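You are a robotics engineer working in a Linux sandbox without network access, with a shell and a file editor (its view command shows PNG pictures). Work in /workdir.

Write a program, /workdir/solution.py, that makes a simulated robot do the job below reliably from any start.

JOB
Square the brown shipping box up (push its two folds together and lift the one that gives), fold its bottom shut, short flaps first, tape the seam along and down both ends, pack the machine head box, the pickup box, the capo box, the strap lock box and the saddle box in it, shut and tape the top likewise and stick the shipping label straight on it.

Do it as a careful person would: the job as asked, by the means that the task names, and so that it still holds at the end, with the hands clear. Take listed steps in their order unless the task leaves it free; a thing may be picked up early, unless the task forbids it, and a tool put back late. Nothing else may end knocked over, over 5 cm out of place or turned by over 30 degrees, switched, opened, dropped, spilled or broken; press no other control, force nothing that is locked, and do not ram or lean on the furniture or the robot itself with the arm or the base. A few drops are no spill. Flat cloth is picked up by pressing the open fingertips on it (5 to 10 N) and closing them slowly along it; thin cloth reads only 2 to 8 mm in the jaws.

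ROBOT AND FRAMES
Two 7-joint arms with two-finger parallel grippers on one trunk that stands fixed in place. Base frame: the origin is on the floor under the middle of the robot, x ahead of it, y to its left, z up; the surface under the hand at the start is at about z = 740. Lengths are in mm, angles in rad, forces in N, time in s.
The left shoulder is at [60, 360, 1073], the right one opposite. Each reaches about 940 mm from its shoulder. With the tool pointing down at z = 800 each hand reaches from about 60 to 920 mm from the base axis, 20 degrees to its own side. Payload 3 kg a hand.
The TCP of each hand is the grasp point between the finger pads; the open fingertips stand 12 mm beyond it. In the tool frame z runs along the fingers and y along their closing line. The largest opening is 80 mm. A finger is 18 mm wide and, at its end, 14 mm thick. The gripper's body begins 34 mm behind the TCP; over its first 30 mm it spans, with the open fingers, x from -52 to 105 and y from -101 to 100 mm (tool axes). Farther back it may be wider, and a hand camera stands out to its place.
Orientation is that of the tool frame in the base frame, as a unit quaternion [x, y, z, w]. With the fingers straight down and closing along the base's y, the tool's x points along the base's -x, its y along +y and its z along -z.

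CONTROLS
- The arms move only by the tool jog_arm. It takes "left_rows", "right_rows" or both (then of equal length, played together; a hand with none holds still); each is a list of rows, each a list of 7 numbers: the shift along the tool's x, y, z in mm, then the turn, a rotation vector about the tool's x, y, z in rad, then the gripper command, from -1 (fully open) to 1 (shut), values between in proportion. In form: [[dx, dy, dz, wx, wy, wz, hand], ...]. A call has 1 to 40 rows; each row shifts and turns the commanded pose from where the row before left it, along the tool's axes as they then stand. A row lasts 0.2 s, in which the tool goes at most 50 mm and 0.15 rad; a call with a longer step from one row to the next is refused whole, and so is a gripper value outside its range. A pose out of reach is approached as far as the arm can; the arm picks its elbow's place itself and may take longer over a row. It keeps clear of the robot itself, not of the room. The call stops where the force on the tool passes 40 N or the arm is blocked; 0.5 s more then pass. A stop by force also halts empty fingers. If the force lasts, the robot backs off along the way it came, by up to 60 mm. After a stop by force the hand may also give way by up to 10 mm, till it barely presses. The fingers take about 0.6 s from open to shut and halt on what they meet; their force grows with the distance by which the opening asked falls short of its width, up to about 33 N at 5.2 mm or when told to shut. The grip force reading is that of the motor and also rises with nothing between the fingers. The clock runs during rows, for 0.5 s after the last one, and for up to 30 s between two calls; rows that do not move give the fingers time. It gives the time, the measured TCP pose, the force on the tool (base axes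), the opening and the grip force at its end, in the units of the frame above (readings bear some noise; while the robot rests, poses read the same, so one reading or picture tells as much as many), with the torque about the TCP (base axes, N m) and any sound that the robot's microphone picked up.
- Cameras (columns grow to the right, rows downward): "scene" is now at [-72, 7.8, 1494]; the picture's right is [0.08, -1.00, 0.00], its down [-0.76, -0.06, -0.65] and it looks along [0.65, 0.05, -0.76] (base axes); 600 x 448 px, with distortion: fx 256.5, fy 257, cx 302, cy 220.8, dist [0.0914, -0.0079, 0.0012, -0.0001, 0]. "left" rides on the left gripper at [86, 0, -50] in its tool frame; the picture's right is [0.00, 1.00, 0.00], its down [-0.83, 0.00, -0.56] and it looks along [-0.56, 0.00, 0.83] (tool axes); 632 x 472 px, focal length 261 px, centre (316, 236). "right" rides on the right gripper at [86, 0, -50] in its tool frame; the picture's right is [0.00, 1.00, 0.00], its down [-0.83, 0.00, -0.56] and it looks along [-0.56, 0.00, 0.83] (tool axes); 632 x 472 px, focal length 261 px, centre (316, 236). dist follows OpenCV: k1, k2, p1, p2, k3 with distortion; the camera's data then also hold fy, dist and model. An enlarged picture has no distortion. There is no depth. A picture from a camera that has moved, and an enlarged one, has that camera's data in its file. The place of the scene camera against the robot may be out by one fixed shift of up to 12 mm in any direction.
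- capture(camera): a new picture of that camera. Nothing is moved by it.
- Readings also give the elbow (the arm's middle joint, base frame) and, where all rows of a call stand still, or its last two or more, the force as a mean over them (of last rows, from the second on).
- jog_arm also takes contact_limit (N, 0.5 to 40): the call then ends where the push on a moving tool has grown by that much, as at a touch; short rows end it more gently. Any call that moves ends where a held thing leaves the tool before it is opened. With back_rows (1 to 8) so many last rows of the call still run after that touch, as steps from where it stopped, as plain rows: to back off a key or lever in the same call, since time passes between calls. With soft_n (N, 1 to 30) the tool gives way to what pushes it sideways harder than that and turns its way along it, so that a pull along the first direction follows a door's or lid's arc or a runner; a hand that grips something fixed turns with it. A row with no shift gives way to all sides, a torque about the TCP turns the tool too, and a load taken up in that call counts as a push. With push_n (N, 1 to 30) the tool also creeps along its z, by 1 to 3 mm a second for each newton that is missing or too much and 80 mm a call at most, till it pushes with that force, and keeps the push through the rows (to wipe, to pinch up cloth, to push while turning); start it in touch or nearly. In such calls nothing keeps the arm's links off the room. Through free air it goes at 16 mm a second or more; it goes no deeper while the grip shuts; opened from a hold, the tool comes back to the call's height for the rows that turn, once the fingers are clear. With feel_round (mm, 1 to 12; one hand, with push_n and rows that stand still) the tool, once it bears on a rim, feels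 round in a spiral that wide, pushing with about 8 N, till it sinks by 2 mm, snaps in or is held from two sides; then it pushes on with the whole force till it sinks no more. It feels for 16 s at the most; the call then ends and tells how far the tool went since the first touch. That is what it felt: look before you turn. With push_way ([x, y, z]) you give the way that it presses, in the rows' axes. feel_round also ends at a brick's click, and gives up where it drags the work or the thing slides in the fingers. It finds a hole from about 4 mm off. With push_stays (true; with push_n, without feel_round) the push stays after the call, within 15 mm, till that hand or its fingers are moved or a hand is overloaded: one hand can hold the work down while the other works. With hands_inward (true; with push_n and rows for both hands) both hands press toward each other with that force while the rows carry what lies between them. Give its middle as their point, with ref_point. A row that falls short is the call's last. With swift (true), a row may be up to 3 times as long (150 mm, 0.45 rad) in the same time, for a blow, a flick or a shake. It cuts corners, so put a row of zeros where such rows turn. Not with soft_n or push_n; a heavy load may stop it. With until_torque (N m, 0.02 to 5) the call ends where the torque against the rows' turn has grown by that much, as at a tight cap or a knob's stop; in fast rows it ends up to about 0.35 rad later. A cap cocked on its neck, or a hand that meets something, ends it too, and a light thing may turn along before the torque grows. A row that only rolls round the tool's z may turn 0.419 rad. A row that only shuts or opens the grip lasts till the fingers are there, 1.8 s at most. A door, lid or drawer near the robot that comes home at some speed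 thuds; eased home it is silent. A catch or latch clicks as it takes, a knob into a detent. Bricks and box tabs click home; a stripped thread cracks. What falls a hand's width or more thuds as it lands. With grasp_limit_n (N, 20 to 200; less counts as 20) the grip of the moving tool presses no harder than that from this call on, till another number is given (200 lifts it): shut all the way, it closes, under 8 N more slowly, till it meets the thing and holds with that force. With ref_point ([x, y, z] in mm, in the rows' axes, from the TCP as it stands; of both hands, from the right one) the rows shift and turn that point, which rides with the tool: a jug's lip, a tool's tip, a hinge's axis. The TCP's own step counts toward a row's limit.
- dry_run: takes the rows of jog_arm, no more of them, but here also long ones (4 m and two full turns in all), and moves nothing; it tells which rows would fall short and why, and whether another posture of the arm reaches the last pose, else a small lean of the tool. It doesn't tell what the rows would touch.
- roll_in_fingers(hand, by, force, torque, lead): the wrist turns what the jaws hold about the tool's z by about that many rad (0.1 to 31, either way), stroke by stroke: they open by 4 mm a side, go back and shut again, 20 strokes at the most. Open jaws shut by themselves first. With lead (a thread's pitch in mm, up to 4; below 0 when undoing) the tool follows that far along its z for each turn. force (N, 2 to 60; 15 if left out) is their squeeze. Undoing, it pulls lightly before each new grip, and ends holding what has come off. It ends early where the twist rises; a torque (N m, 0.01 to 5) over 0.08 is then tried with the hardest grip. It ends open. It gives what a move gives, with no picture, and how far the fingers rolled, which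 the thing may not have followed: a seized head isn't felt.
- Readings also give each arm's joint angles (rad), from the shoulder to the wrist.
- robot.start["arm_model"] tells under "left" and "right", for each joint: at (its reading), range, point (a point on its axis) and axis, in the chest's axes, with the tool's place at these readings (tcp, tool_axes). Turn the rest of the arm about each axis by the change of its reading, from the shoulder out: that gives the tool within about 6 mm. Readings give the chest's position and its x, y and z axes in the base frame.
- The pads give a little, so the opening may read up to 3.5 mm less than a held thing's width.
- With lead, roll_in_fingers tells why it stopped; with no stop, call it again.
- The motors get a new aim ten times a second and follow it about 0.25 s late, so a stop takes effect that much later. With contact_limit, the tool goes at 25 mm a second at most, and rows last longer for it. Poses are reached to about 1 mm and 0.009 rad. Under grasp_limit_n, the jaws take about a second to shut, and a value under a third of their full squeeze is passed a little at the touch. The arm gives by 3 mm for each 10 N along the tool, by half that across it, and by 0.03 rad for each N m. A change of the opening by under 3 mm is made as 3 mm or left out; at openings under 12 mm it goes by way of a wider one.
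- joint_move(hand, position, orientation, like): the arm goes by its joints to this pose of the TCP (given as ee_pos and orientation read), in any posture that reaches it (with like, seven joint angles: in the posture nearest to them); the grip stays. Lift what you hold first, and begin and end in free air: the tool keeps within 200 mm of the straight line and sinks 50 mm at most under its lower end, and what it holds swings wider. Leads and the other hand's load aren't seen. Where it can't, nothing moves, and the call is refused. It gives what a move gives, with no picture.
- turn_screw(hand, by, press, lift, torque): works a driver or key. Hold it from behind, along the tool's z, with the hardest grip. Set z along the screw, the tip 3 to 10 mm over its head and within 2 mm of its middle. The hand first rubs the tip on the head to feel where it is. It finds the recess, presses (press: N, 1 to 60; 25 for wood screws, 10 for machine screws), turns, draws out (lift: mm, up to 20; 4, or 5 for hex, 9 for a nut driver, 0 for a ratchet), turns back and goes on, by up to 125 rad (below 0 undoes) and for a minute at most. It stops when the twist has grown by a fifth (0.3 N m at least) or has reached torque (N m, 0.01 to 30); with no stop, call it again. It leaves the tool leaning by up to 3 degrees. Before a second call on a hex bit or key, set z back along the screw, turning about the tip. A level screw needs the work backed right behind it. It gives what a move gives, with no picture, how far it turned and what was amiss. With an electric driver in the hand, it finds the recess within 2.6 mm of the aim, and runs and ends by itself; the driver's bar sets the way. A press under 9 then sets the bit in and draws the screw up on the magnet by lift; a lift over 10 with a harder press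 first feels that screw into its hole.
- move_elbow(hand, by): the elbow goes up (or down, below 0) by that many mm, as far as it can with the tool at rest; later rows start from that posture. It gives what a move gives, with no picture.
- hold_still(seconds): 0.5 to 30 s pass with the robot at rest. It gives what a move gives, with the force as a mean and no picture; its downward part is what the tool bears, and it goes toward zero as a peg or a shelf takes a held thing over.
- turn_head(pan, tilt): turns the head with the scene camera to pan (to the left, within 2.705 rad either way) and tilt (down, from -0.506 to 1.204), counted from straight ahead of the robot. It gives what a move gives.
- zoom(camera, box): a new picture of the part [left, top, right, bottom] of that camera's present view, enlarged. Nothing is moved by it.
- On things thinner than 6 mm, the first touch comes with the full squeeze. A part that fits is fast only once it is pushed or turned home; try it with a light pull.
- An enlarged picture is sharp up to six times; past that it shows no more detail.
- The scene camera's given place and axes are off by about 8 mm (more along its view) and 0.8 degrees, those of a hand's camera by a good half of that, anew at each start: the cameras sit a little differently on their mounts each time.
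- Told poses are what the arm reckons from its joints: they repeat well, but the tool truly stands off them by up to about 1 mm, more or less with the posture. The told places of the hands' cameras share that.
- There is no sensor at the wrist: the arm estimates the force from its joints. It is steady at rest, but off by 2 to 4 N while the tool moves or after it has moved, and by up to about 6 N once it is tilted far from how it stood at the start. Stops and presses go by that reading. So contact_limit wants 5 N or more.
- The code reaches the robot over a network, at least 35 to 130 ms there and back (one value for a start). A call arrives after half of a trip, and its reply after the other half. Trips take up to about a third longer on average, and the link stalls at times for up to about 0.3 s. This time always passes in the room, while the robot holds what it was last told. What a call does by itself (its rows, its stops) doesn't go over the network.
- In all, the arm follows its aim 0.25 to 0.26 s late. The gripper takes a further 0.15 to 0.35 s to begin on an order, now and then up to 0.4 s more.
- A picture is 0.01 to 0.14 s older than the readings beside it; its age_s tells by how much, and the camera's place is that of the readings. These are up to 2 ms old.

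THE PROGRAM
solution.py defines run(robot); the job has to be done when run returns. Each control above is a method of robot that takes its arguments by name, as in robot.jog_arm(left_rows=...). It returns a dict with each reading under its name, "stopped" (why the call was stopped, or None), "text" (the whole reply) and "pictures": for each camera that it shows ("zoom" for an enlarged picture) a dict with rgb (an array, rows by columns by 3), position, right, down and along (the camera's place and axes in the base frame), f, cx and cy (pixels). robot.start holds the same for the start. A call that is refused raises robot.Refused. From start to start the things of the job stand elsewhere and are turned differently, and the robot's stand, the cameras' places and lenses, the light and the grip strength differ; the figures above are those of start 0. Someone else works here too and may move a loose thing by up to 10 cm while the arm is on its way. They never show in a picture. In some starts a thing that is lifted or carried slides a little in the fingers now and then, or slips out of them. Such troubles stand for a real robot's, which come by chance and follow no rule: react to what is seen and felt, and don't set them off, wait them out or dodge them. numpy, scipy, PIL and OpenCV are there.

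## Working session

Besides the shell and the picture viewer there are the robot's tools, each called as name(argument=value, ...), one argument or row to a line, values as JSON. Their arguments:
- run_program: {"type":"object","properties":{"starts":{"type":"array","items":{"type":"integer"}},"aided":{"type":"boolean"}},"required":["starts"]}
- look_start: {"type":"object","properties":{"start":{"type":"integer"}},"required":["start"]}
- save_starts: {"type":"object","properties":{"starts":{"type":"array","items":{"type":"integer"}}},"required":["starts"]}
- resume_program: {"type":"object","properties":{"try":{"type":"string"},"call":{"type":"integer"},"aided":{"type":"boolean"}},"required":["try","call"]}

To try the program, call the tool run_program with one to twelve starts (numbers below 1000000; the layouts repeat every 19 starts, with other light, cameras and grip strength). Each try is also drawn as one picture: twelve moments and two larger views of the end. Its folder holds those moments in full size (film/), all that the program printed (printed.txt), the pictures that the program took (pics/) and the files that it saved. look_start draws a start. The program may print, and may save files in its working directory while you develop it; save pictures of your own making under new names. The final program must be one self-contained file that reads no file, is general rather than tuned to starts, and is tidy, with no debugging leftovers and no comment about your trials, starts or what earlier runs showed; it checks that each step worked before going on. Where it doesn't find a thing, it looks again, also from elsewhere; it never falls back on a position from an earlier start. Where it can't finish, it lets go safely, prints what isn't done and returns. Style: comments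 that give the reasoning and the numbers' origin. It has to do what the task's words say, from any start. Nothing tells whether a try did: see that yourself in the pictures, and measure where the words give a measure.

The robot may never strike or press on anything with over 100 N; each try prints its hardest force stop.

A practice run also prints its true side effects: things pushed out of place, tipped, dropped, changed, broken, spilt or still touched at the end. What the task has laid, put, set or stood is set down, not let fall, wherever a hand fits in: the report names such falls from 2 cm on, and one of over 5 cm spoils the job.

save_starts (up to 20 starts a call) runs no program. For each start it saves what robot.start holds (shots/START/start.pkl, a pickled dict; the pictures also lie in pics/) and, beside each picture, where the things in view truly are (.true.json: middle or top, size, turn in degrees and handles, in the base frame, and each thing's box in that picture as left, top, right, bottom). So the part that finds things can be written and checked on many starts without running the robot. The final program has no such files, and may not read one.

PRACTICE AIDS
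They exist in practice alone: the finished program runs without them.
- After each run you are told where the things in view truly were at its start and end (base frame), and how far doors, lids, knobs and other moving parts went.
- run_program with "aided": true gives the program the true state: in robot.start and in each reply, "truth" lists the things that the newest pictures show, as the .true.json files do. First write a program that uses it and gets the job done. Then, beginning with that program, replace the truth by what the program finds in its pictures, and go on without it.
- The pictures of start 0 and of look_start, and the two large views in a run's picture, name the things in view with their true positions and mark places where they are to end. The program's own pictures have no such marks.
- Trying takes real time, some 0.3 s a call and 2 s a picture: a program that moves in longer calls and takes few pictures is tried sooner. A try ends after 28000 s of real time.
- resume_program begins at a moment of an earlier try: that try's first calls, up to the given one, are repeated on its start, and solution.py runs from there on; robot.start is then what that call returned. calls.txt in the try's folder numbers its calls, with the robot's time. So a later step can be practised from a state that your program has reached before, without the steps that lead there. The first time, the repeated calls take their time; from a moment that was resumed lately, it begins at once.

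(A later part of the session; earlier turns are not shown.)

```bash
cd /workdir && cat src/f_moves.py
```

```text
# ---------------------------------------------------------------- the hands' paths
# Each function gives a plan in the frame of the thing that is worked on. Its first phase is where
# the hands wait in free air while the thing is looked at once more.

TIP_EDGE = np.array([-FINGER_HALF_WIDTH, 0, TIP])   # the fingertips' edge on the side away from the camera
END, SIDE = HALF_LONG + BOARD, HALF_SHORT + BOARD    # the outer faces of the carton's walls


def both(pairs):
    return {"left": [pair[0] for pair in pairs], "right": [pair[1] for pair in pairs]}


def squaring(offset):
    """Pushes the flat carton's folds together and lifts the right one; offset is along the folds.

    The left fingers lean outwards so that their fold cannot climb, the right ones inwards so that
    theirs does. The pushes are overlaps: the arms give, and 15 mm in all make the 17 N that open it.
    """
    def pair(shear, left_push, right_push, up=0.0, shift=0.0):
        lean = np.interp(shear, [40, 90], [10, 40])
        # As the left wall rises it meets the corners of the left hand's block, and the carton shifts.
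        gap = max(0, BOARD * sin(shear - 6) - 0.5,
                  *((x * sin(shear) - z * cos(shear) + BOARD) / sin(shear) for x, z in ((36.8, 61), (32.9, 98))))
        shift = max(shift, gap)
        fold = (np.array([shift + 2 * HALF_LONG - right_push, offset, BOARD + up]) + 2 * HALF_SHORT * slope(shear)
                + BOARD * max(sin(lean), cos(shear - 90 - lean)) * slope(lean))
        return (tool_at((shift - gap + left_push, offset, 3.4 + up), frame(-slope(96), -X), TIP_EDGE),
                tool_at(fold, frame(-slope(90 + lean), slope(lean)), TIP_EDGE - 7 * Z))

    start = [(2, -2), (2, 0), (2, 2), (2, 4), (3, 4), (4, 4), (5, 4), (6, 4), (6, 6), (6, 8), (6, 9), (6, 9)]
    rise = [(a, np.interp(a, [6, 20, 45], [9, 3, 1.5])) for a in [*range(8, 20, 2), *range(20, 102, 3)]]
    # While the right finger bears down on it, the carton cannot slide back: it does so as it gets flat.
    back = [pair(a, 0, np.interp(a, [35, 45, 101], [-8, -1, -2]), shift=np.interp(a, [36, 65], [0, 42]))
            for a in range(96, 34, -4)]
    return [both([pair(2, -6, -6, 110)]), both([pair(2, -6, -6, 45)]), both([pair(2, -6, -6)]),
            both([pair(a, push, push) for a, push in start + rise]),
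            both(back + [(shifted(back[-1][0], 120 * Z), shifted(back[-1][1], 60 * Z + 20 * X))])]


def standing_up(shear, pitch, yaw, side):
    """Takes the lying carton by its upper long flap and stands it on its top flaps, where it lay.

    The hand is pitched where its body, 100 to either side, would otherwise meet the bench.
    """
    high = BOARD + 2 * HALF_SHORT * sin(shear)
    start = np.array([HALF_LONG + 2 * HALF_SHORT * cos(shear), -WALL / 2, high])
    end = np.array([HALF_LONG + 2 * HALF_SHORT * cos(shear), HALF_SHORT * sin(shear), BOTTOM_RIM + 0.5])
    # 20 mm deep on the flap, and towards the carton's centre of mass.
    grip = (np.array([-58 * cos(shear), 20 - FLAP, BOARD / 2]), rot(Z, yaw) @ frame(Y, side * X))

    def held(crease, angle):
        return compose((crease, rot(X, -angle)), grip)

    turned = []
    for angle in steps(pitch, 90, 12):
        share = (angle - pitch) / (90 - pitch)
        crease = start + (end - start) * share
        crease[2] = BOTTOM_RIM * sin(angle) + high * cos(angle) + 10   # the lowest edge just clears the bench
        turned.append(held(crease, angle))
    grasp, stood = held(start - 0.6 * pitch * Z, pitch), held(end, 90)
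    before = shifted(grasp, -55 * rot(Z, yaw) @ Y)
    return [{"right": poses} for poses in ([before], [grasp], turned, [stood], [shifted(stood, 70 * Z)])]


def overbending(rim, shear, beyond, goal, sides):
    """Holds the standing carton by both short flaps, racks it past square and sets it down square.

    The creases spring back by about half of what they were bent, so only that makes them rest square.
    """
    def pair(pose, angle, up):
        along = rot(Z, angle) @ X
        return [compose(pose, (end * (HALF_LONG * X + BOARD / 2 * np.cross(along, Z))
                               + (rim - BOARD + FLAP - 22 + up) * Z, frame(-Z, end * side * along)))
                for end, side in zip((-1, 1), sides)]

    racked = [pair(ORIGIN, angle, 6) for angle in steps(shear, beyond, 20)]
    racked += [pair(between(ORIGIN, goal, share), beyond + (90 - beyond) * share, 6) for share in steps(0, 1, 0.25)]
    return [both([pair(ORIGIN, shear, 90)]), both([pair(ORIGIN, shear, 0)]), both(racked),
            both([pair(goal, 90, 0)]), both([pair(goal, 90, 70)])]


def on_flap(crease, out, angle, along, off=BOARD):
    """A point of a flap folded in by angle: along from its crease, and off its inner face."""
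    return crease + along * (cos(angle) * Z - sin(angle) * out) + off * (cos(angle) * out + sin(angle) * Z)


def end_grip(rim, angle, side, back=0.0):
    """The right hand on the end of the near long flap, its fingers along the crease."""
    crease = np.array([HALF_LONG - 13, -HALF_SHORT, rim])
    way = on_flap(0, -Y, angle, 1, 0)
    R = frame(-cos(15) * X - sin(15) * way, side * way)
    return on_flap(crease, -Y, angle, 55, BOARD / 2) - back * R[:, 2], R


def folding_short(rim, side):
    """Folds both short flaps, then the near long one over them.

    The carton is too light to stand against a crease, so one hand always holds it: the left grips its
    flap while the right folds the other, whose body then stands before the long flaps' ends as a stop.
    The left flap is first bent a little way in: between the long flaps it keeps the walls from racking.
    """
    left_crease, right_crease = (np.array([end * HALF_LONG, 0, rim - BOARD]) for end in (-1, 1))
    # At this lean the left hand fits between the upright long flaps and leaves the near one room to fold.
    leaning = frame(-sin(24) * Y - cos(24) * Z, -Y)

    def left(x, height):
        return tool_at((x, 4, rim + height), leaning, TIP_EDGE)

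    def hook(angle):   # with the inner face of one open finger
        x, _, z = on_flap(left_crease, -X, angle, 72)
        return left(x + 40, z - rim)

    def push(angle, off=BOARD):   # at most 32 in from the crease, or the hand's body meets the long flaps
        R = frame(-slope(20), side * Z)
        point = on_flap(right_crease, X, angle, min(65, 32 / max(sin(angle), 0.1)), off)
        return tool_at(point, R, [-side * FINGER_HALF_WIDTH * np.sign(angle - 20.1), 0, TIP])

    held = left(-HALF_LONG - BOARD / 2, 52)
    return [{"left": [shifted(held, 98 * Z)], "right": [push(0, 60)]},
            {"left": [held], "right": [push(0, 12)]},
            {"left": [compose((left_crease, rot(Y, angle)), shifted(held, -left_crease)) for angle in steps(0, 26, 6)]},
            {"right": [push(angle) for angle in steps(0, 92, 6)]},
            {"left": [hook(angle) for angle in steps(8, 48, 8)] + [left(-2, 20), left(0, -3)]},
            {"right": [shifted(push(92), 12 * Z), shifted(push(92), 30 * Z + 75 * X), end_grip(rim, 0, side, 55)]},
            {"right": [end_grip(rim, 0, side)]},
            {"right": [end_grip(rim, angle, side) for angle in steps(0, 58, 8)]},
            {"left": [left(0, 140)]}]


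def holder(rim, x, y, height, outward=-X, lean=30):
    """The left hand's open fingers on the shut flaps; it leans outward, away from the other hand."""
    R = frame(-sin(lean) * outward - cos(lean) * Z, outward)
    return tool_at((x, y, rim + BOARD + height), R, TIP_EDGE * [-1, 1, 1])


def folding_long(rim, side):
    """Hooks the far long flap while the right hand holds the near one, then presses both flat.

    The pads bear little twist, so this is done close to the holding hand. Left alone, the flaps
    spring back about half way.
    """
    def at(y, height):
        return holder(rim, 56, y, height, lean=15)

    def hook(angle, off=BOARD, up=0.0):
        _, y, z = on_flap(np.array([0, HALF_SHORT, -BOARD]), Y, angle, 75, off)
        return at(y - 40, z + up)

    return [Afresh(left=[hook(0, 16, 50)]), {"left": [hook(0, 16)]},
            {"left": [hook(angle) for angle in steps(0, 46, 8)] + [at(0, 26)]},
            {"right": [end_grip(rim, 58, side, 55)]},
            {"left": [at(0, 8), at(0, -6)]}, {"left": [at(0, 90)]}]


def holding(rim):
    """Holds both long flaps down near the end where the taping finishes; the camera hangs beyond them.

    The arm gives by 0.4 mm for each N, so the hand bears down with about 22 N.
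    """
    return [{"left": [holder(rim, -66, 0, height) for height in heights]} for heights in ([90], [10, -9])]


def holding_aside(rim, x, lean):
    """Once the tape has caught both flaps, the left hand holds the carton from the far side of the gun's way."""
    return [Afresh(left=[holder(rim, x, 100, 60, Y, lean)]), {"left": [holder(rim, x, 66, h, Y, lean) for h in (10, -9)]}]


# The hand on the gun's handle. The pads alone cannot bear the gun's nose; at this pitch the handle's
# end comes to lie under the hand's block.
GUN_GRIP = (np.array([-188.5, 33.0, -4.0]), rot(Y, -26) @ frame(-Z, X))
GUN_BALLS = ((0, 0, 0, 30), (-105.5, 59, 0, 62), (-46, 25, 0, 38), (-236, 33, 0, 20), (-281, 33, 0, 20))
HANDLE_WIDTH = 22.0


NEAR_RAKE, FAR_RAKE = 28, -66
WALL_GIVE, TOP_GIVE = 7.0, 4.0   # how far arm and grip give when the roller presses on a wall and on the top


def taping(rim, grip, felt):
    """Runs the gun up the carton's right end, along the seam and down its left end, and cuts the tape.

    felt shifts the gun's path to where touch has found the carton. The roller goes round the edges with
    a few mm to spare, as it would jam on the boards' steps. rake is the nose's lead over the handle.
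    """
    high = rim + BOARD

    def gun(point, rake, part=np.zeros(3)):
        return compose(tool_at(point + felt, rot(Y, rake) @ np.column_stack([-Z, X, -Y]), part), grip)

    def edge(end, angle, out, rake):
        return gun(np.array([end * END, 0, high]) + (ROLLER + out) * slope(angle), rake)

    def wall(end, down, out, rake):
        return gun(np.array([end * (END + ROLLER + out), 0, high - down]), rake)

    def seam(x, out, rake):
        return gun(np.array([x, 0, high + ROLLER + out]), rake)

    return [{"right": [wall(1, 62, 40, NEAR_RAKE)]},
            {"right": [wall(1, 62, 6, NEAR_RAKE)]},
            {"right": [wall(1, 5, -WALL_GIVE - 4, NEAR_RAKE), edge(1, 20, -3, 23), edge(1, 45, 2, 16), edge(1, 70, 4, 10),
                       edge(1, 90, 4, 5), seam(END - 14, 4, -4)]},
            {"right": [seam(END - 60, -TOP_GIVE, -4)]},
            {"right": [seam(0, -TOP_GIVE, -20), seam(15 - END, -TOP_GIVE, -35)]},
            {"right": [seam(4 - END, -TOP_GIVE, -40), edge(-1, 110, 0, -45), edge(-1, 135, 2, -52),
                       edge(-1, 160, 2, -59), wall(-1, 5, 0, FAR_RAKE), wall(-1, 11, -6, FAR_RAKE)]},
            {"right": [wall(-1, 64, -13, FAR_RAKE)]},
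            {"right": [wall(-1, 64, -7, -50), wall(-1, 64, -4, -41)]},
            {"right": [wall(-1, 64, 50, -41)]}]


def fetching_gun(grip):
    return [{"right": [shifted(grip, up * Z)]} for up in (130, 40, 0, 140)]


def flipping(yaw):
    """Clamps the carton's long walls between the open fingertips and turns it end over end.

    The fingertips only have friction within 8 degrees of square to the wall. So they first close pitched,
    at a yaw to the carton at which both arms reach, and it slides into line between them. They then clamp
    as near the open end as the hands' cameras allow, so that the wrists clear the bench when it is over.
    """
    low, high = 109.0, BOTTOM_RIM + BOARD
    askew = (SIDE + 56 * abs(sin(yaw))) / cos(yaw) - SIDE   # the open fingertips reach 56 to either side

    def pair(angle, gap, up, pitch=7):
        roll, pitch = rot(Y, angle), pitch * cos(angle) * abs(cos(angle))
        centre = (END * sin(angle) + max(low * cos(angle), (low - high) * cos(angle)) + up) * Z
        return [compose(spot((0, 0, 0), yaw),
                        tool_at(centre + out * (SIDE + gap + FINGER_HALF_WIDTH * abs(sin(pitch))),
                                roll @ frame(-cos(pitch) * out - sin(pitch) * Z, -Z), TIP * Z)) for out in (Y, -Y)]

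    return [both([pair(0, askew + 22, 70, 25)]), both([pair(0, askew + 10, 20, 25)]),
            both([pair(0, -1.5, 20, 25), pair(0, 5, 20, 25)]), both([pair(0, 5, 0)]), both([pair(0, -5, 0)]),
            both([pair(angle, -5, 14) for angle in steps(0, 180, 8)]), both([pair(180, -5, -1)]),
            both([pair(180, 10, -1), pair(180, 22, 50)])]


def goods_grip(name, side, pitch=0.0):
    """The hand across a small box's width, at most 45 from the end that will face the carton's wall.

    The TCP is level with its top: only so shallow a grip keeps the wrist above the carton's flaps.
    """
    length, _, height, _ = GOODS[name]
    return (np.array([side * min(0, 45 - length / 2), 0, height - abs(pitch) / 8]),
            rot(Y, pitch) @ frame(-Z, side * X))


def picking(hand, grip, yaw=0.0):
    """Comes down on a small box, or sets it down. At a yaw, the box swings into line as the jaws shut."""
    p, R = grip[0], rot(Z, yaw) @ grip[1]
    return [{hand: [(p + by, R)]} for by in (70 * Z - 40 * R[:, 2], 30 * Z, 0 * Z, 60 * Z)]


def stowing(name, hand, end, floor, side, lean):
    """Lowers a small box into the carton: onto the pile in the middle, or towards one end (end = +-1).

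    The hand only fits in with its body along the seam, and then has 11 mm of play that way, and more as
    it leans. So it leans to set a box down off the middle, leans the other way to get the shut fingers
    behind it, and shoves it to the end by opening them.
    """
    _, width, height, _ = GOODS[name]

    def at(lean, z, x=None):
        x = np.sign(lean) * 11 + 0.75 * lean if x is None else x
        return np.array([x, -28 * side, z]), frame(-slope(90 + lean), side * Y)

    down = floor + height * cos(lean) + width / 2 * sin(lean)
    above = TOP_RIM + FLAP + height + 20
    phases = [[at(end * lean, z)] for z in (above, down + 12, down - 5)]
    if end:
        over, low, back = floor + height + TIP + 12, floor + height - 2, -end * (22 - lean)
        phases += [[at(end * lean, over), at(0, over), at(back, over)],
                   [at(back, low + 4), at(0, low, -end * 11)], [at(0, low, end * 5)]]
    return [{hand: poses} for poses in phases + [[at(0, above)]]]


def fingertips(point, pitch, way=X, side=1):
    """The hand pointing along way, pitched down, with its fingers one over the other."""
    return tool_at(point, frame(cos(pitch) * way - sin(pitch) * Z, side * np.cross(Z, way)), TIP * Z)


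def peeling(side):
    """Pinches the label's free end and peels it up and forward off the feeder.

    At 60 degrees the hand's body clears the bench. The jaws shut where the end comes to be
    as it bends up about the feeder's edge.
    """
    edge = (STRIP - LABEL_HALF[0]) * X
    under, pinch = fingertips(edge - 14 * X, 60, side=side), fingertips(edge + 13 * slope(120), 60, side=side)
    off = [fingertips(edge + peeled * X + (peeled + 14) * slope(180 - angle), 60, side=side)
           for peeled, angle in ((5, 55), (30, 55), (60, 60), (90, 60))]
    return [{"right": poses} for poses in ([shifted(under, 70 * Z - 40 * X)], [shifted(under, -40 * X), under],
                                           [pinch], off + [shifted(off[-1], 60 * Z)])]


def laying(way, side):
    """Sets the hanging label's far edge on the carton and lowers it strip by strip, drawing back along -way."""
    top = (TOP_RIM + BOARD + 0.4) * Z

    def held(angles, pitch, up=0.0):
        bend = top + LABEL_HALF[0] * way + up * Z - sum(STRIP * (cos(a) * way - sin(a) * Z) for a in angles)
        return fingertips(bend - 13 * (cos(pitch) * way - sin(pitch) * Z), pitch, way, side)

    hanging = (56, 59, 60)
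    laid = [held(hanging, 50), held((52, 42, 30), 55), held((45, 25, 0), 60), held((30, 0, 0), 62), held((14, 0, 0), 65)]
    away = [shifted(laid[-1], by) for by in (-8 * way - 3 * Z, -35 * way + 3 * Z, -45 * way + 70 * Z)]
    return [{"right": poses} for poses in ([held(hanging, 50, 70)], [held(hanging, 50, 8)], laid, away)]


def dabbing(way, side):
    """Presses each strip of the label down with the open fingertips."""
    def at(strip, up):
        return tool_at(strip * STRIP * way + (TOP_RIM + BOARD + up) * Z, frame(-Z, side * way), TIP * Z)

    dabs = [at(strip, up) for strip in (1.5, 0.5, -0.5, -1.5) for up in (8, -3, -3, 8)]
    return [{"right": [at(1.5, 70)]}, {"right": dabs[:1]}, {"right": dabs}, {"right": [at(-1.5, 70)]}]
```

```bash
cd /workdir && cat src/g_job.py
```

```text
# ---------------------------------------------------------------- the job

# Both arms reach the carton's ends and the gun's whole run only near this place, and with the seam
# about at the heading that best_heading gives. The clamp that turns it over needs a flatter one.
BEST_PLACE = np.array([515.0, 45.0, TABLE])
FLIP_HEADINGS = (-34, -38, -30, -26, -22)
HOLDS = ((0, 40), (-40, 40), (40, 40), (0, 30), (0, 55))   # where, and at what lean, the carton is held aside


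def best_heading(point):
    return -46 - 0.09 * (point[0] - BEST_PLACE[0])


def grid(middle, reach):
    """Points on the bench round a middle, 20 apart."""
    return [middle + [x, y, 0] for x in steps(-reach, reach, 20) for y in steps(-reach, reach, 20)]


def folding(rim, side):
    return folding_short(rim, side) + folding_long(rim, side)


def taping_held(rim, grip, felt, hold):
    """The gun's run together with the left hand's two holds."""
    (before, *run), (over, down) = taping(rim, grip, felt), holding(rim)
    return [{**over, **before}, down, *run[:3], over, *holding_aside(rim, *hold), *run[3:]]


class Job:
    """The steps of the job. Each looks again just before it touches, and checks what it has done."""

    def __init__(self, robot):
        self.rig = Rig(robot)
        self.sight = Sight(self.rig)
        self.things = self.rig.room.things
        self.shear = 2.0

    def where(self, name):
        return self.things[name][0]

    def expect(self, name, pose=None, solids=None):
        """Notes what a step should have made of a thing; the next look starts from that."""
        self.things[name] = (pose or self.where(name), solids or self.things[name][1])

    def carry(self, hand, grip=None, balls=()):
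        """Tells the planner what a hand holds: balls in the frame in which the tool's pose is grip."""
        self.rig.planner.arms[hand].load = [(*local(grip, ball[:3]), ball[3]) for ball in balls]

    def approach(self, name, plan, keys, jaws, **terms):
        """Brings the hands before a thing for the best of the plans plan(*key), and looks at it from there.

        If the thing has been moved meanwhile, this starts over. Returns the key and the phases.
        """
        for _ in range(4):
            before = self.where(name)
            key = self.rig.ready({key: within(before, plan(*key)) for key in keys}, jaws, [name], **terms)
            self.sight.look(name)
            shift, turn = apart(before, self.where(name))
            if shift < 15 and turn < 6:
                return key, within(self.where(name), plan(*key))
        raise Failed(f"the {name} does not stay in its place")

    def reserve_at(self, pose, rim):
        """The least that the arms would have to spare in shutting the carton there, and in turning it over."""
        rig, saved = self.rig, dict(self.things)

        def best(plans, jaws):
            return rig.select({k: within(pose, plan) for k, plan in enumerate(plans)}, jaws, [CARTON])[0]

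        self.expect(CARTON, pose, standing_carton(rim))
        reserve = best([folding(rim, side) for side in (-1, 1)], {"left": 50, "right": 0})
        self.expect(CARTON, pose, standing_carton(rim, upper=SHUT))
        if reserve > -1 and rim == BOTTOM_RIM:
            reserve = min(reserve, best([flipping(goal - heading(pose[1][:, 0])) for goal in FLIP_HEADINGS],
                                        {"left": 80, "right": 80}))
        if reserve > -1:
            del self.things[TAPE_GUN]
            self.carry("right", GUN_GRIP, GUN_BALLS)
            reserve = min(reserve, best([taping_held(rim, GUN_GRIP, np.zeros(3), hold) for hold in HOLDS],
                                        {"left": 80, "right": HANDLE_WIDTH}))
            self.carry("right")
        self.things.update(saved)
        return reserve

    def work_place(self, rim):
        """A free place for the carton at which the arms can shut it."""
        ranked = []
        for point in grid(BEST_PLACE, 120):
            for turn in (0, -5, 5):
                pose = spot(point, best_heading(point) + turn)
                space = self.rig.room.space(pose, (END, SIDE), [CARTON])
                if space > 25:   # the carton's corners sweep that much when it is turned; a hand wants 80
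                    ranked.append((np.linalg.norm(point - BEST_PLACE) + 3 * abs(turn) + max(0, 80 - space), pose))
        best = (-1, None)
        for _, pose in sorted(ranked, key=lambda r: r[0])[:40]:
            best = max(best, (self.reserve_at(pose, rim), pose), key=lambda b: b[0])
            if best[0] > 0.2:
                break
        if best[1] is None:
            raise Failed("there is no free place at which the arms can shut the carton")
        return best[1]

    # ---- the carton

    def open_carton(self):
        rig = self.rig
        _, (over, near, down, push, away) = self.approach(
            CARTON, squaring, [(0,), (-25,), (25,)], {"left": 40, "right": 10})
        rig.move(chain([over, near]))
        rig.move(down, contact_limit=12)
        rig.move(push)
        rig.move(away)
        self.shear = self.sight.look(CARTON, lying_carton, 30.0)
        if self.shear < 15:
            raise Failed(f"the carton's walls only opened by {self.shear:.0f} degrees")

    def stand_bottom_up(self):
        rig = self.rig
        keys = [(pitch, yaw, side) for pitch in (20, 30) for yaw, side in ((0, 1), (0, -1), (20, 1), (-20, -1))]
        _, (before, grasp, turned, stood, away) = self.approach(
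            CARTON, lambda *key: standing_up(self.shear, *key), keys, {"right": 60})
        rig.move(chain([before, grasp]), step=25)
        if not rig.take({"right": BOARD}):
            raise Failed("the flap is not in the fingers")
        rig.move(turned, step=20, turn=0.08)
        rig.move(stood, step=5)
        rig.grip({"right": 30})
        rig.move(away)
        self.expect(CARTON, compose(self.where(CARTON), spot((HALF_LONG + HALF_SHORT * cos(self.shear), 0, 0))))
        self.shear = self.sight.look(CARTON, lambda shear: standing_carton(BOTTOM_RIM, shear), self.shear)

    def set_square(self, rim, beyond):
        rig, work = self.rig, self.work_place(rim)
        _, (over, down, racked, stood, away) = self.approach(
            CARTON, lambda *sides: overbending(rim, self.shear, beyond, compose(inverse(self.where(CARTON)), work), sides),
            [(1, 1), (1, -1), (-1, 1), (-1, -1)], {"left": 50, "right": 50})
        rig.move(chain([over, down]), step=25)
        if not rig.take({"left": BOARD, "right": BOARD}):
            raise Failed("the short flaps are not in the fingers")
        rig.move(racked, step=20, turn=0.1)
        rig.move(stood)
        rig.grip({"left": 40, "right": 40})
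        rig.move(away)
        self.expect(CARTON, work)
        self.shear = self.sight.look(CARTON, lambda shear: standing_carton(rim, shear), 90.0)

    def fold_flaps(self, rim):
        """Folds the upper end's flaps, the short ones first."""
        rig = self.rig
        _, (over, down, bend, push, hook, across, inward, roll, lift, *rest) = self.approach(
            CARTON, lambda side: folding(rim, side), [(-1,), (1,)], {"left": 50, "right": 0})
        rig.move(chain([over, down]), step=25)
        if not rig.take({"left": BOARD}):
            raise Failed("the short flap is not in the fingers")
        rig.move(bend, step=8, turn=0.06)
        rig.move(push, step=8)
        rig.grip({"left": 80})
        rig.move(hook, step=10)
        rig.move(across, step=25, jaws={"right": 40})
        rig.move(inward, step=15)
        if not rig.take({"right": BOARD}):
            raise Failed("the long flap is not in the fingers")
        rig.move(roll, step=10, turn=0.06)
        rig.move(lift, step=25)
        self.expect(CARTON, solids=standing_carton(rim, upper=(85, 0)))
        rig.ready({0: rest}, {}, [CARTON], stay=["right"])
        _, down, hook, leave, flat, away = rest
        rig.move(down, step=20)
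        rig.move(hook, step=8)
        rig.grip({"right": 12})
        rig.move(leave, step=15)
        rig.move(flat, step=10, last=GENTLY)
        rig.move(away, step=20)
        self.expect(CARTON, solids=standing_carton(rim, upper=AJAR))

    def turn_over(self):
        rig = self.rig
        now = heading(self.where(CARTON)[1][:, 0])
        (yaw,), (over, near, align, level, clamp, turned, down, away) = self.approach(
            CARTON, flipping, [(goal - now,) for goal in FLIP_HEADINGS], {"left": 80, "right": 80})
        rig.move(chain([over, near]), step=20)
        rig.move(align, step=4)
        rig.move(level, step=10)
        rig.move(clamp, step=4)
        rig.move(turned, step=20, turn=0.1)
        rig.move(down, step=5)
        rig.move(away, step=10)
        self.expect(CARTON, compose(self.where(CARTON), spot((0, 0, 0), yaw)), standing_carton(TOP_RIM))
        self.shear = 90.0
        self.sight.look(CARTON)

    # ---- the tape

    def take_gun(self):
        rig = self.rig
        _, (over, near, down, lift) = self.approach(TAPE_GUN, lambda: fetching_gun(GUN_GRIP), [()], {"right": 50})
        rig.move(chain([over, near]))
        rig.move(down, contact_limit=12)
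        if not rig.take({"right": HANDLE_WIDTH}):
            raise Failed("the tape gun is not in the fingers")
        self.gun_place = self.things.pop(TAPE_GUN)[0]
        self.carry("right", GUN_GRIP, GUN_BALLS)
        rig.move(lift, step=20)

    def put_gun_back(self, grip):
        rig = self.rig
        over, near, down, lift = phases = within(self.gun_place, fetching_gun(grip))
        rig.ready({0: phases}, {})
        rig.move(near, step=25)
        rig.move(down, step=8)
        rig.grip({"right": 50})
        self.carry("right")
        self.things[TAPE_GUN] = (self.gun_place, GUN)
        rig.move(lift)

    def tape_seam(self, rim):
        rig = self.rig
        self.take_gun()
        felt = np.zeros(3)
        hold, (over, down, *_) = self.approach(
            CARTON, lambda *hold: taping_held(rim, GUN_GRIP, felt, hold), HOLDS, {"left": 80})
        carton, grip = self.where(CARTON), self.sight.held(TAPE_GUN, "right", GUN, GUN_GRIP)

        def go(phase, step):
            rig.move(within(carton, taping(rim, grip, felt))[phase], step=step, turn=0.08)

        def feel(way, force, expected):
            felt[:] += (rig.press("right", carton[1] @ way, force, expected + 10) - expected) * way

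        rig.move(chain([over, down]), step=12, last=GENTLY)
        self.expect(CARTON, solids=standing_carton(rim, upper=SHUT))
        go(1, 10)
        feel(-X, 4.5, 6 + WALL_GIVE)
        go(2, 5)
        feel(-Z, 10, 4 + TOP_GIVE)
        go(3, 6)
        rig.move({"left": over["left"]}, step=25)
        plans = {key: within(carton, taping_held(rim, grip, felt, key))[6:] for key in (hold, *HOLDS)}
        over, down, *_ = plans[rig.ready(plans, {}, [CARTON], stay=["right"])]
        rig.move(down, step=15, last=GENTLY)
        go(4, 10)
        go(5, 5)
        go(6, 5)
        go(7, 4)
        go(8, 8)
        rig.move(over)
        self.put_gun_back(grip)

    # ---- the goods

    def pick(self, name):
        """Takes a small box up, with the hand upright if it can be. Returns the hand, its grip and its pitch."""
        rig, (length, width, height, _) = self.rig, GOODS[name]
        keys = [(hand, side, pitch, yaw) for pitch in (0, 15, -15, 30, -30, 45, -45) for yaw in (0, 22, -22)
                for hand in HANDS for side in (1, -1)]
        (hand, side, pitch, yaw), (over, near, down, lift) = self.approach(
            name, lambda hand, side, pitch, yaw: picking(hand, goods_grip(name, side, pitch), yaw), keys,
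            {hand: min(80, width + 30) for hand in HANDS})
        rig.move(chain([over, near]))
        rig.move(down, contact_limit=8)
        if not rig.take({hand: width}, 20):
            raise Failed(f"the {name} is not in the fingers")
        del self.things[name]
        grip = goods_grip(name, side, pitch)
        self.carry(hand, grip, [(x, 0, height / 2, 32) for x in (25 - length / 2, 0, length / 2 - 25)])
        rig.move(lift, step=25)
        return hand, grip, pitch

    def set_down(self, name, hand, grip):
        """Puts the held box at a free place where the hand can take it upright."""
        rig, (length, width, _, _) = self.rig, GOODS[name]
        now = compose(rig.aim[hand], inverse(grip))
        handy = np.array([550, 300 if hand == "left" else -100, TABLE])
        places = [spot(point, heading(now[1][:, 0]) + turn) for point in grid(handy, 200) for turn in (0, 45, -45)]
        places = sorted(places, key=lambda pose: np.linalg.norm(pose[0] - handy) / 4
                        - min(100, rig.room.space(pose, (length / 2, width / 2), [])))[:60]
        upright = picking(hand, goods_grip(name, np.sign(grip[1][0, 0])))
        key = rig.ready({k: within(pose, picking(hand, grip) + upright[:3]) for k, pose in enumerate(places)}, {})
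        _, near, down, lift = within(places[key], picking(hand, grip))
        rig.move(near, step=25)
        rig.move(down, step=4, contact_limit=6, may_stop=True)
        rig.grip({hand: width + 20})
        self.carry(hand)
        rig.move(lift, step=25)
        self.things[name] = (places[key], goods_solids(name))

    def pack(self, name, end, floor):
        rig, width = self.rig, GOODS[name][1]
        hand, grip, pitch = self.pick(name)
        if pitch:   # only an upright hand fits into the carton
            self.set_down(name, hand, grip)
            hand, grip, pitch = self.pick(name)
        keys = [(side, lean) for lean in ((11, 6, 16) if end else (0,)) for side in (1, -1)]
        _, (over, near, down, *shove, away) = self.approach(
            CARTON, lambda *key: stowing(name, hand, end, floor, *key), keys, {})
        rig.move(chain([over, near]), step=15)
        rig.move(down, step=4, contact_limit=5, may_stop=True)
        rig.grip({hand: width + 10})
        self.carry(hand)
        if end:
            rig.move(shove[0], step=15)
            rig.grip({hand: 0})
            rig.move(shove[1], step=6)
            rig.grip({hand: 80})
            rig.move(shove[2], step=6)
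            rig.grip({hand: 50})
        rig.move(away, step=25)

    # ---- the label

    def stick_label(self):
        rig = self.rig
        _, (over, under, pinch, peel) = self.approach(SHIPPING_LABEL, peeling, [(1,), (-1,)], {"right": 40})
        rig.move(chain([over, under]), step=20)
        rig.move(pinch, step=4, jaws={"right": 20})
        rig.grip({"right": 0})
        rig.move(peel, step=5)
        self.expect(SHIPPING_LABEL, solids=LABEL[1:])
        self.carry("right", ORIGIN, [(0, 0, 60, 55), (0, 0, 95, 50)])
        keys = [(yaw, side) for yaw in (0, 180, 90, -90) for side in (1, -1)]
        (yaw, _), (over, near, laid, away) = self.approach(
            CARTON, lambda yaw, side: laying(rot(Z, yaw) @ X, side), keys, {})
        rig.move(chain([over, near]), step=15)
        rig.move(laid, step=4, turn=0.05)
        rig.grip({"right": 20})
        self.carry("right")
        rig.move(away, step=6)
        _, (over, near, dabs, away) = self.approach(
            CARTON, lambda side: dabbing(rot(Z, yaw) @ X, side), [(1,), (-1,)], {"right": 40})
        rig.move(chain([over, near]))
        rig.move(dabs, step=12)
        rig.move(away)

    def steps(self):
        """The job as (what is done, method, arguments)."""
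        # The two large boxes go to the carton's ends, on its short flaps; the others are piled up between them.
        packing, pile = [], BOARD
        for name, end in zip(GOODS, (-1, 1, 0, 0, 0)):
            packing.append((f"pack the {name}", self.pack, name, end, 2 * BOARD if end else pile))
            pile += 0 if end else GOODS[name][2]
        return [("find the things", self.sight.survey),
                ("open the flat carton", self.open_carton),
                ("stand it bottom up", self.stand_bottom_up),
                ("set it square", self.set_square, BOTTOM_RIM, 134),
                ("fold its bottom shut", self.fold_flaps, BOTTOM_RIM),
                ("tape its bottom", self.tape_seam, BOTTOM_RIM),
                ("turn it over", self.turn_over),
                ("set it back in its place", self.set_square, TOP_RIM, 90),
                *packing,
                ("fold its top shut", self.fold_flaps, TOP_RIM),
                ("tape its top", self.tape_seam, TOP_RIM),
                ("stick the label on", self.stick_label)]
```

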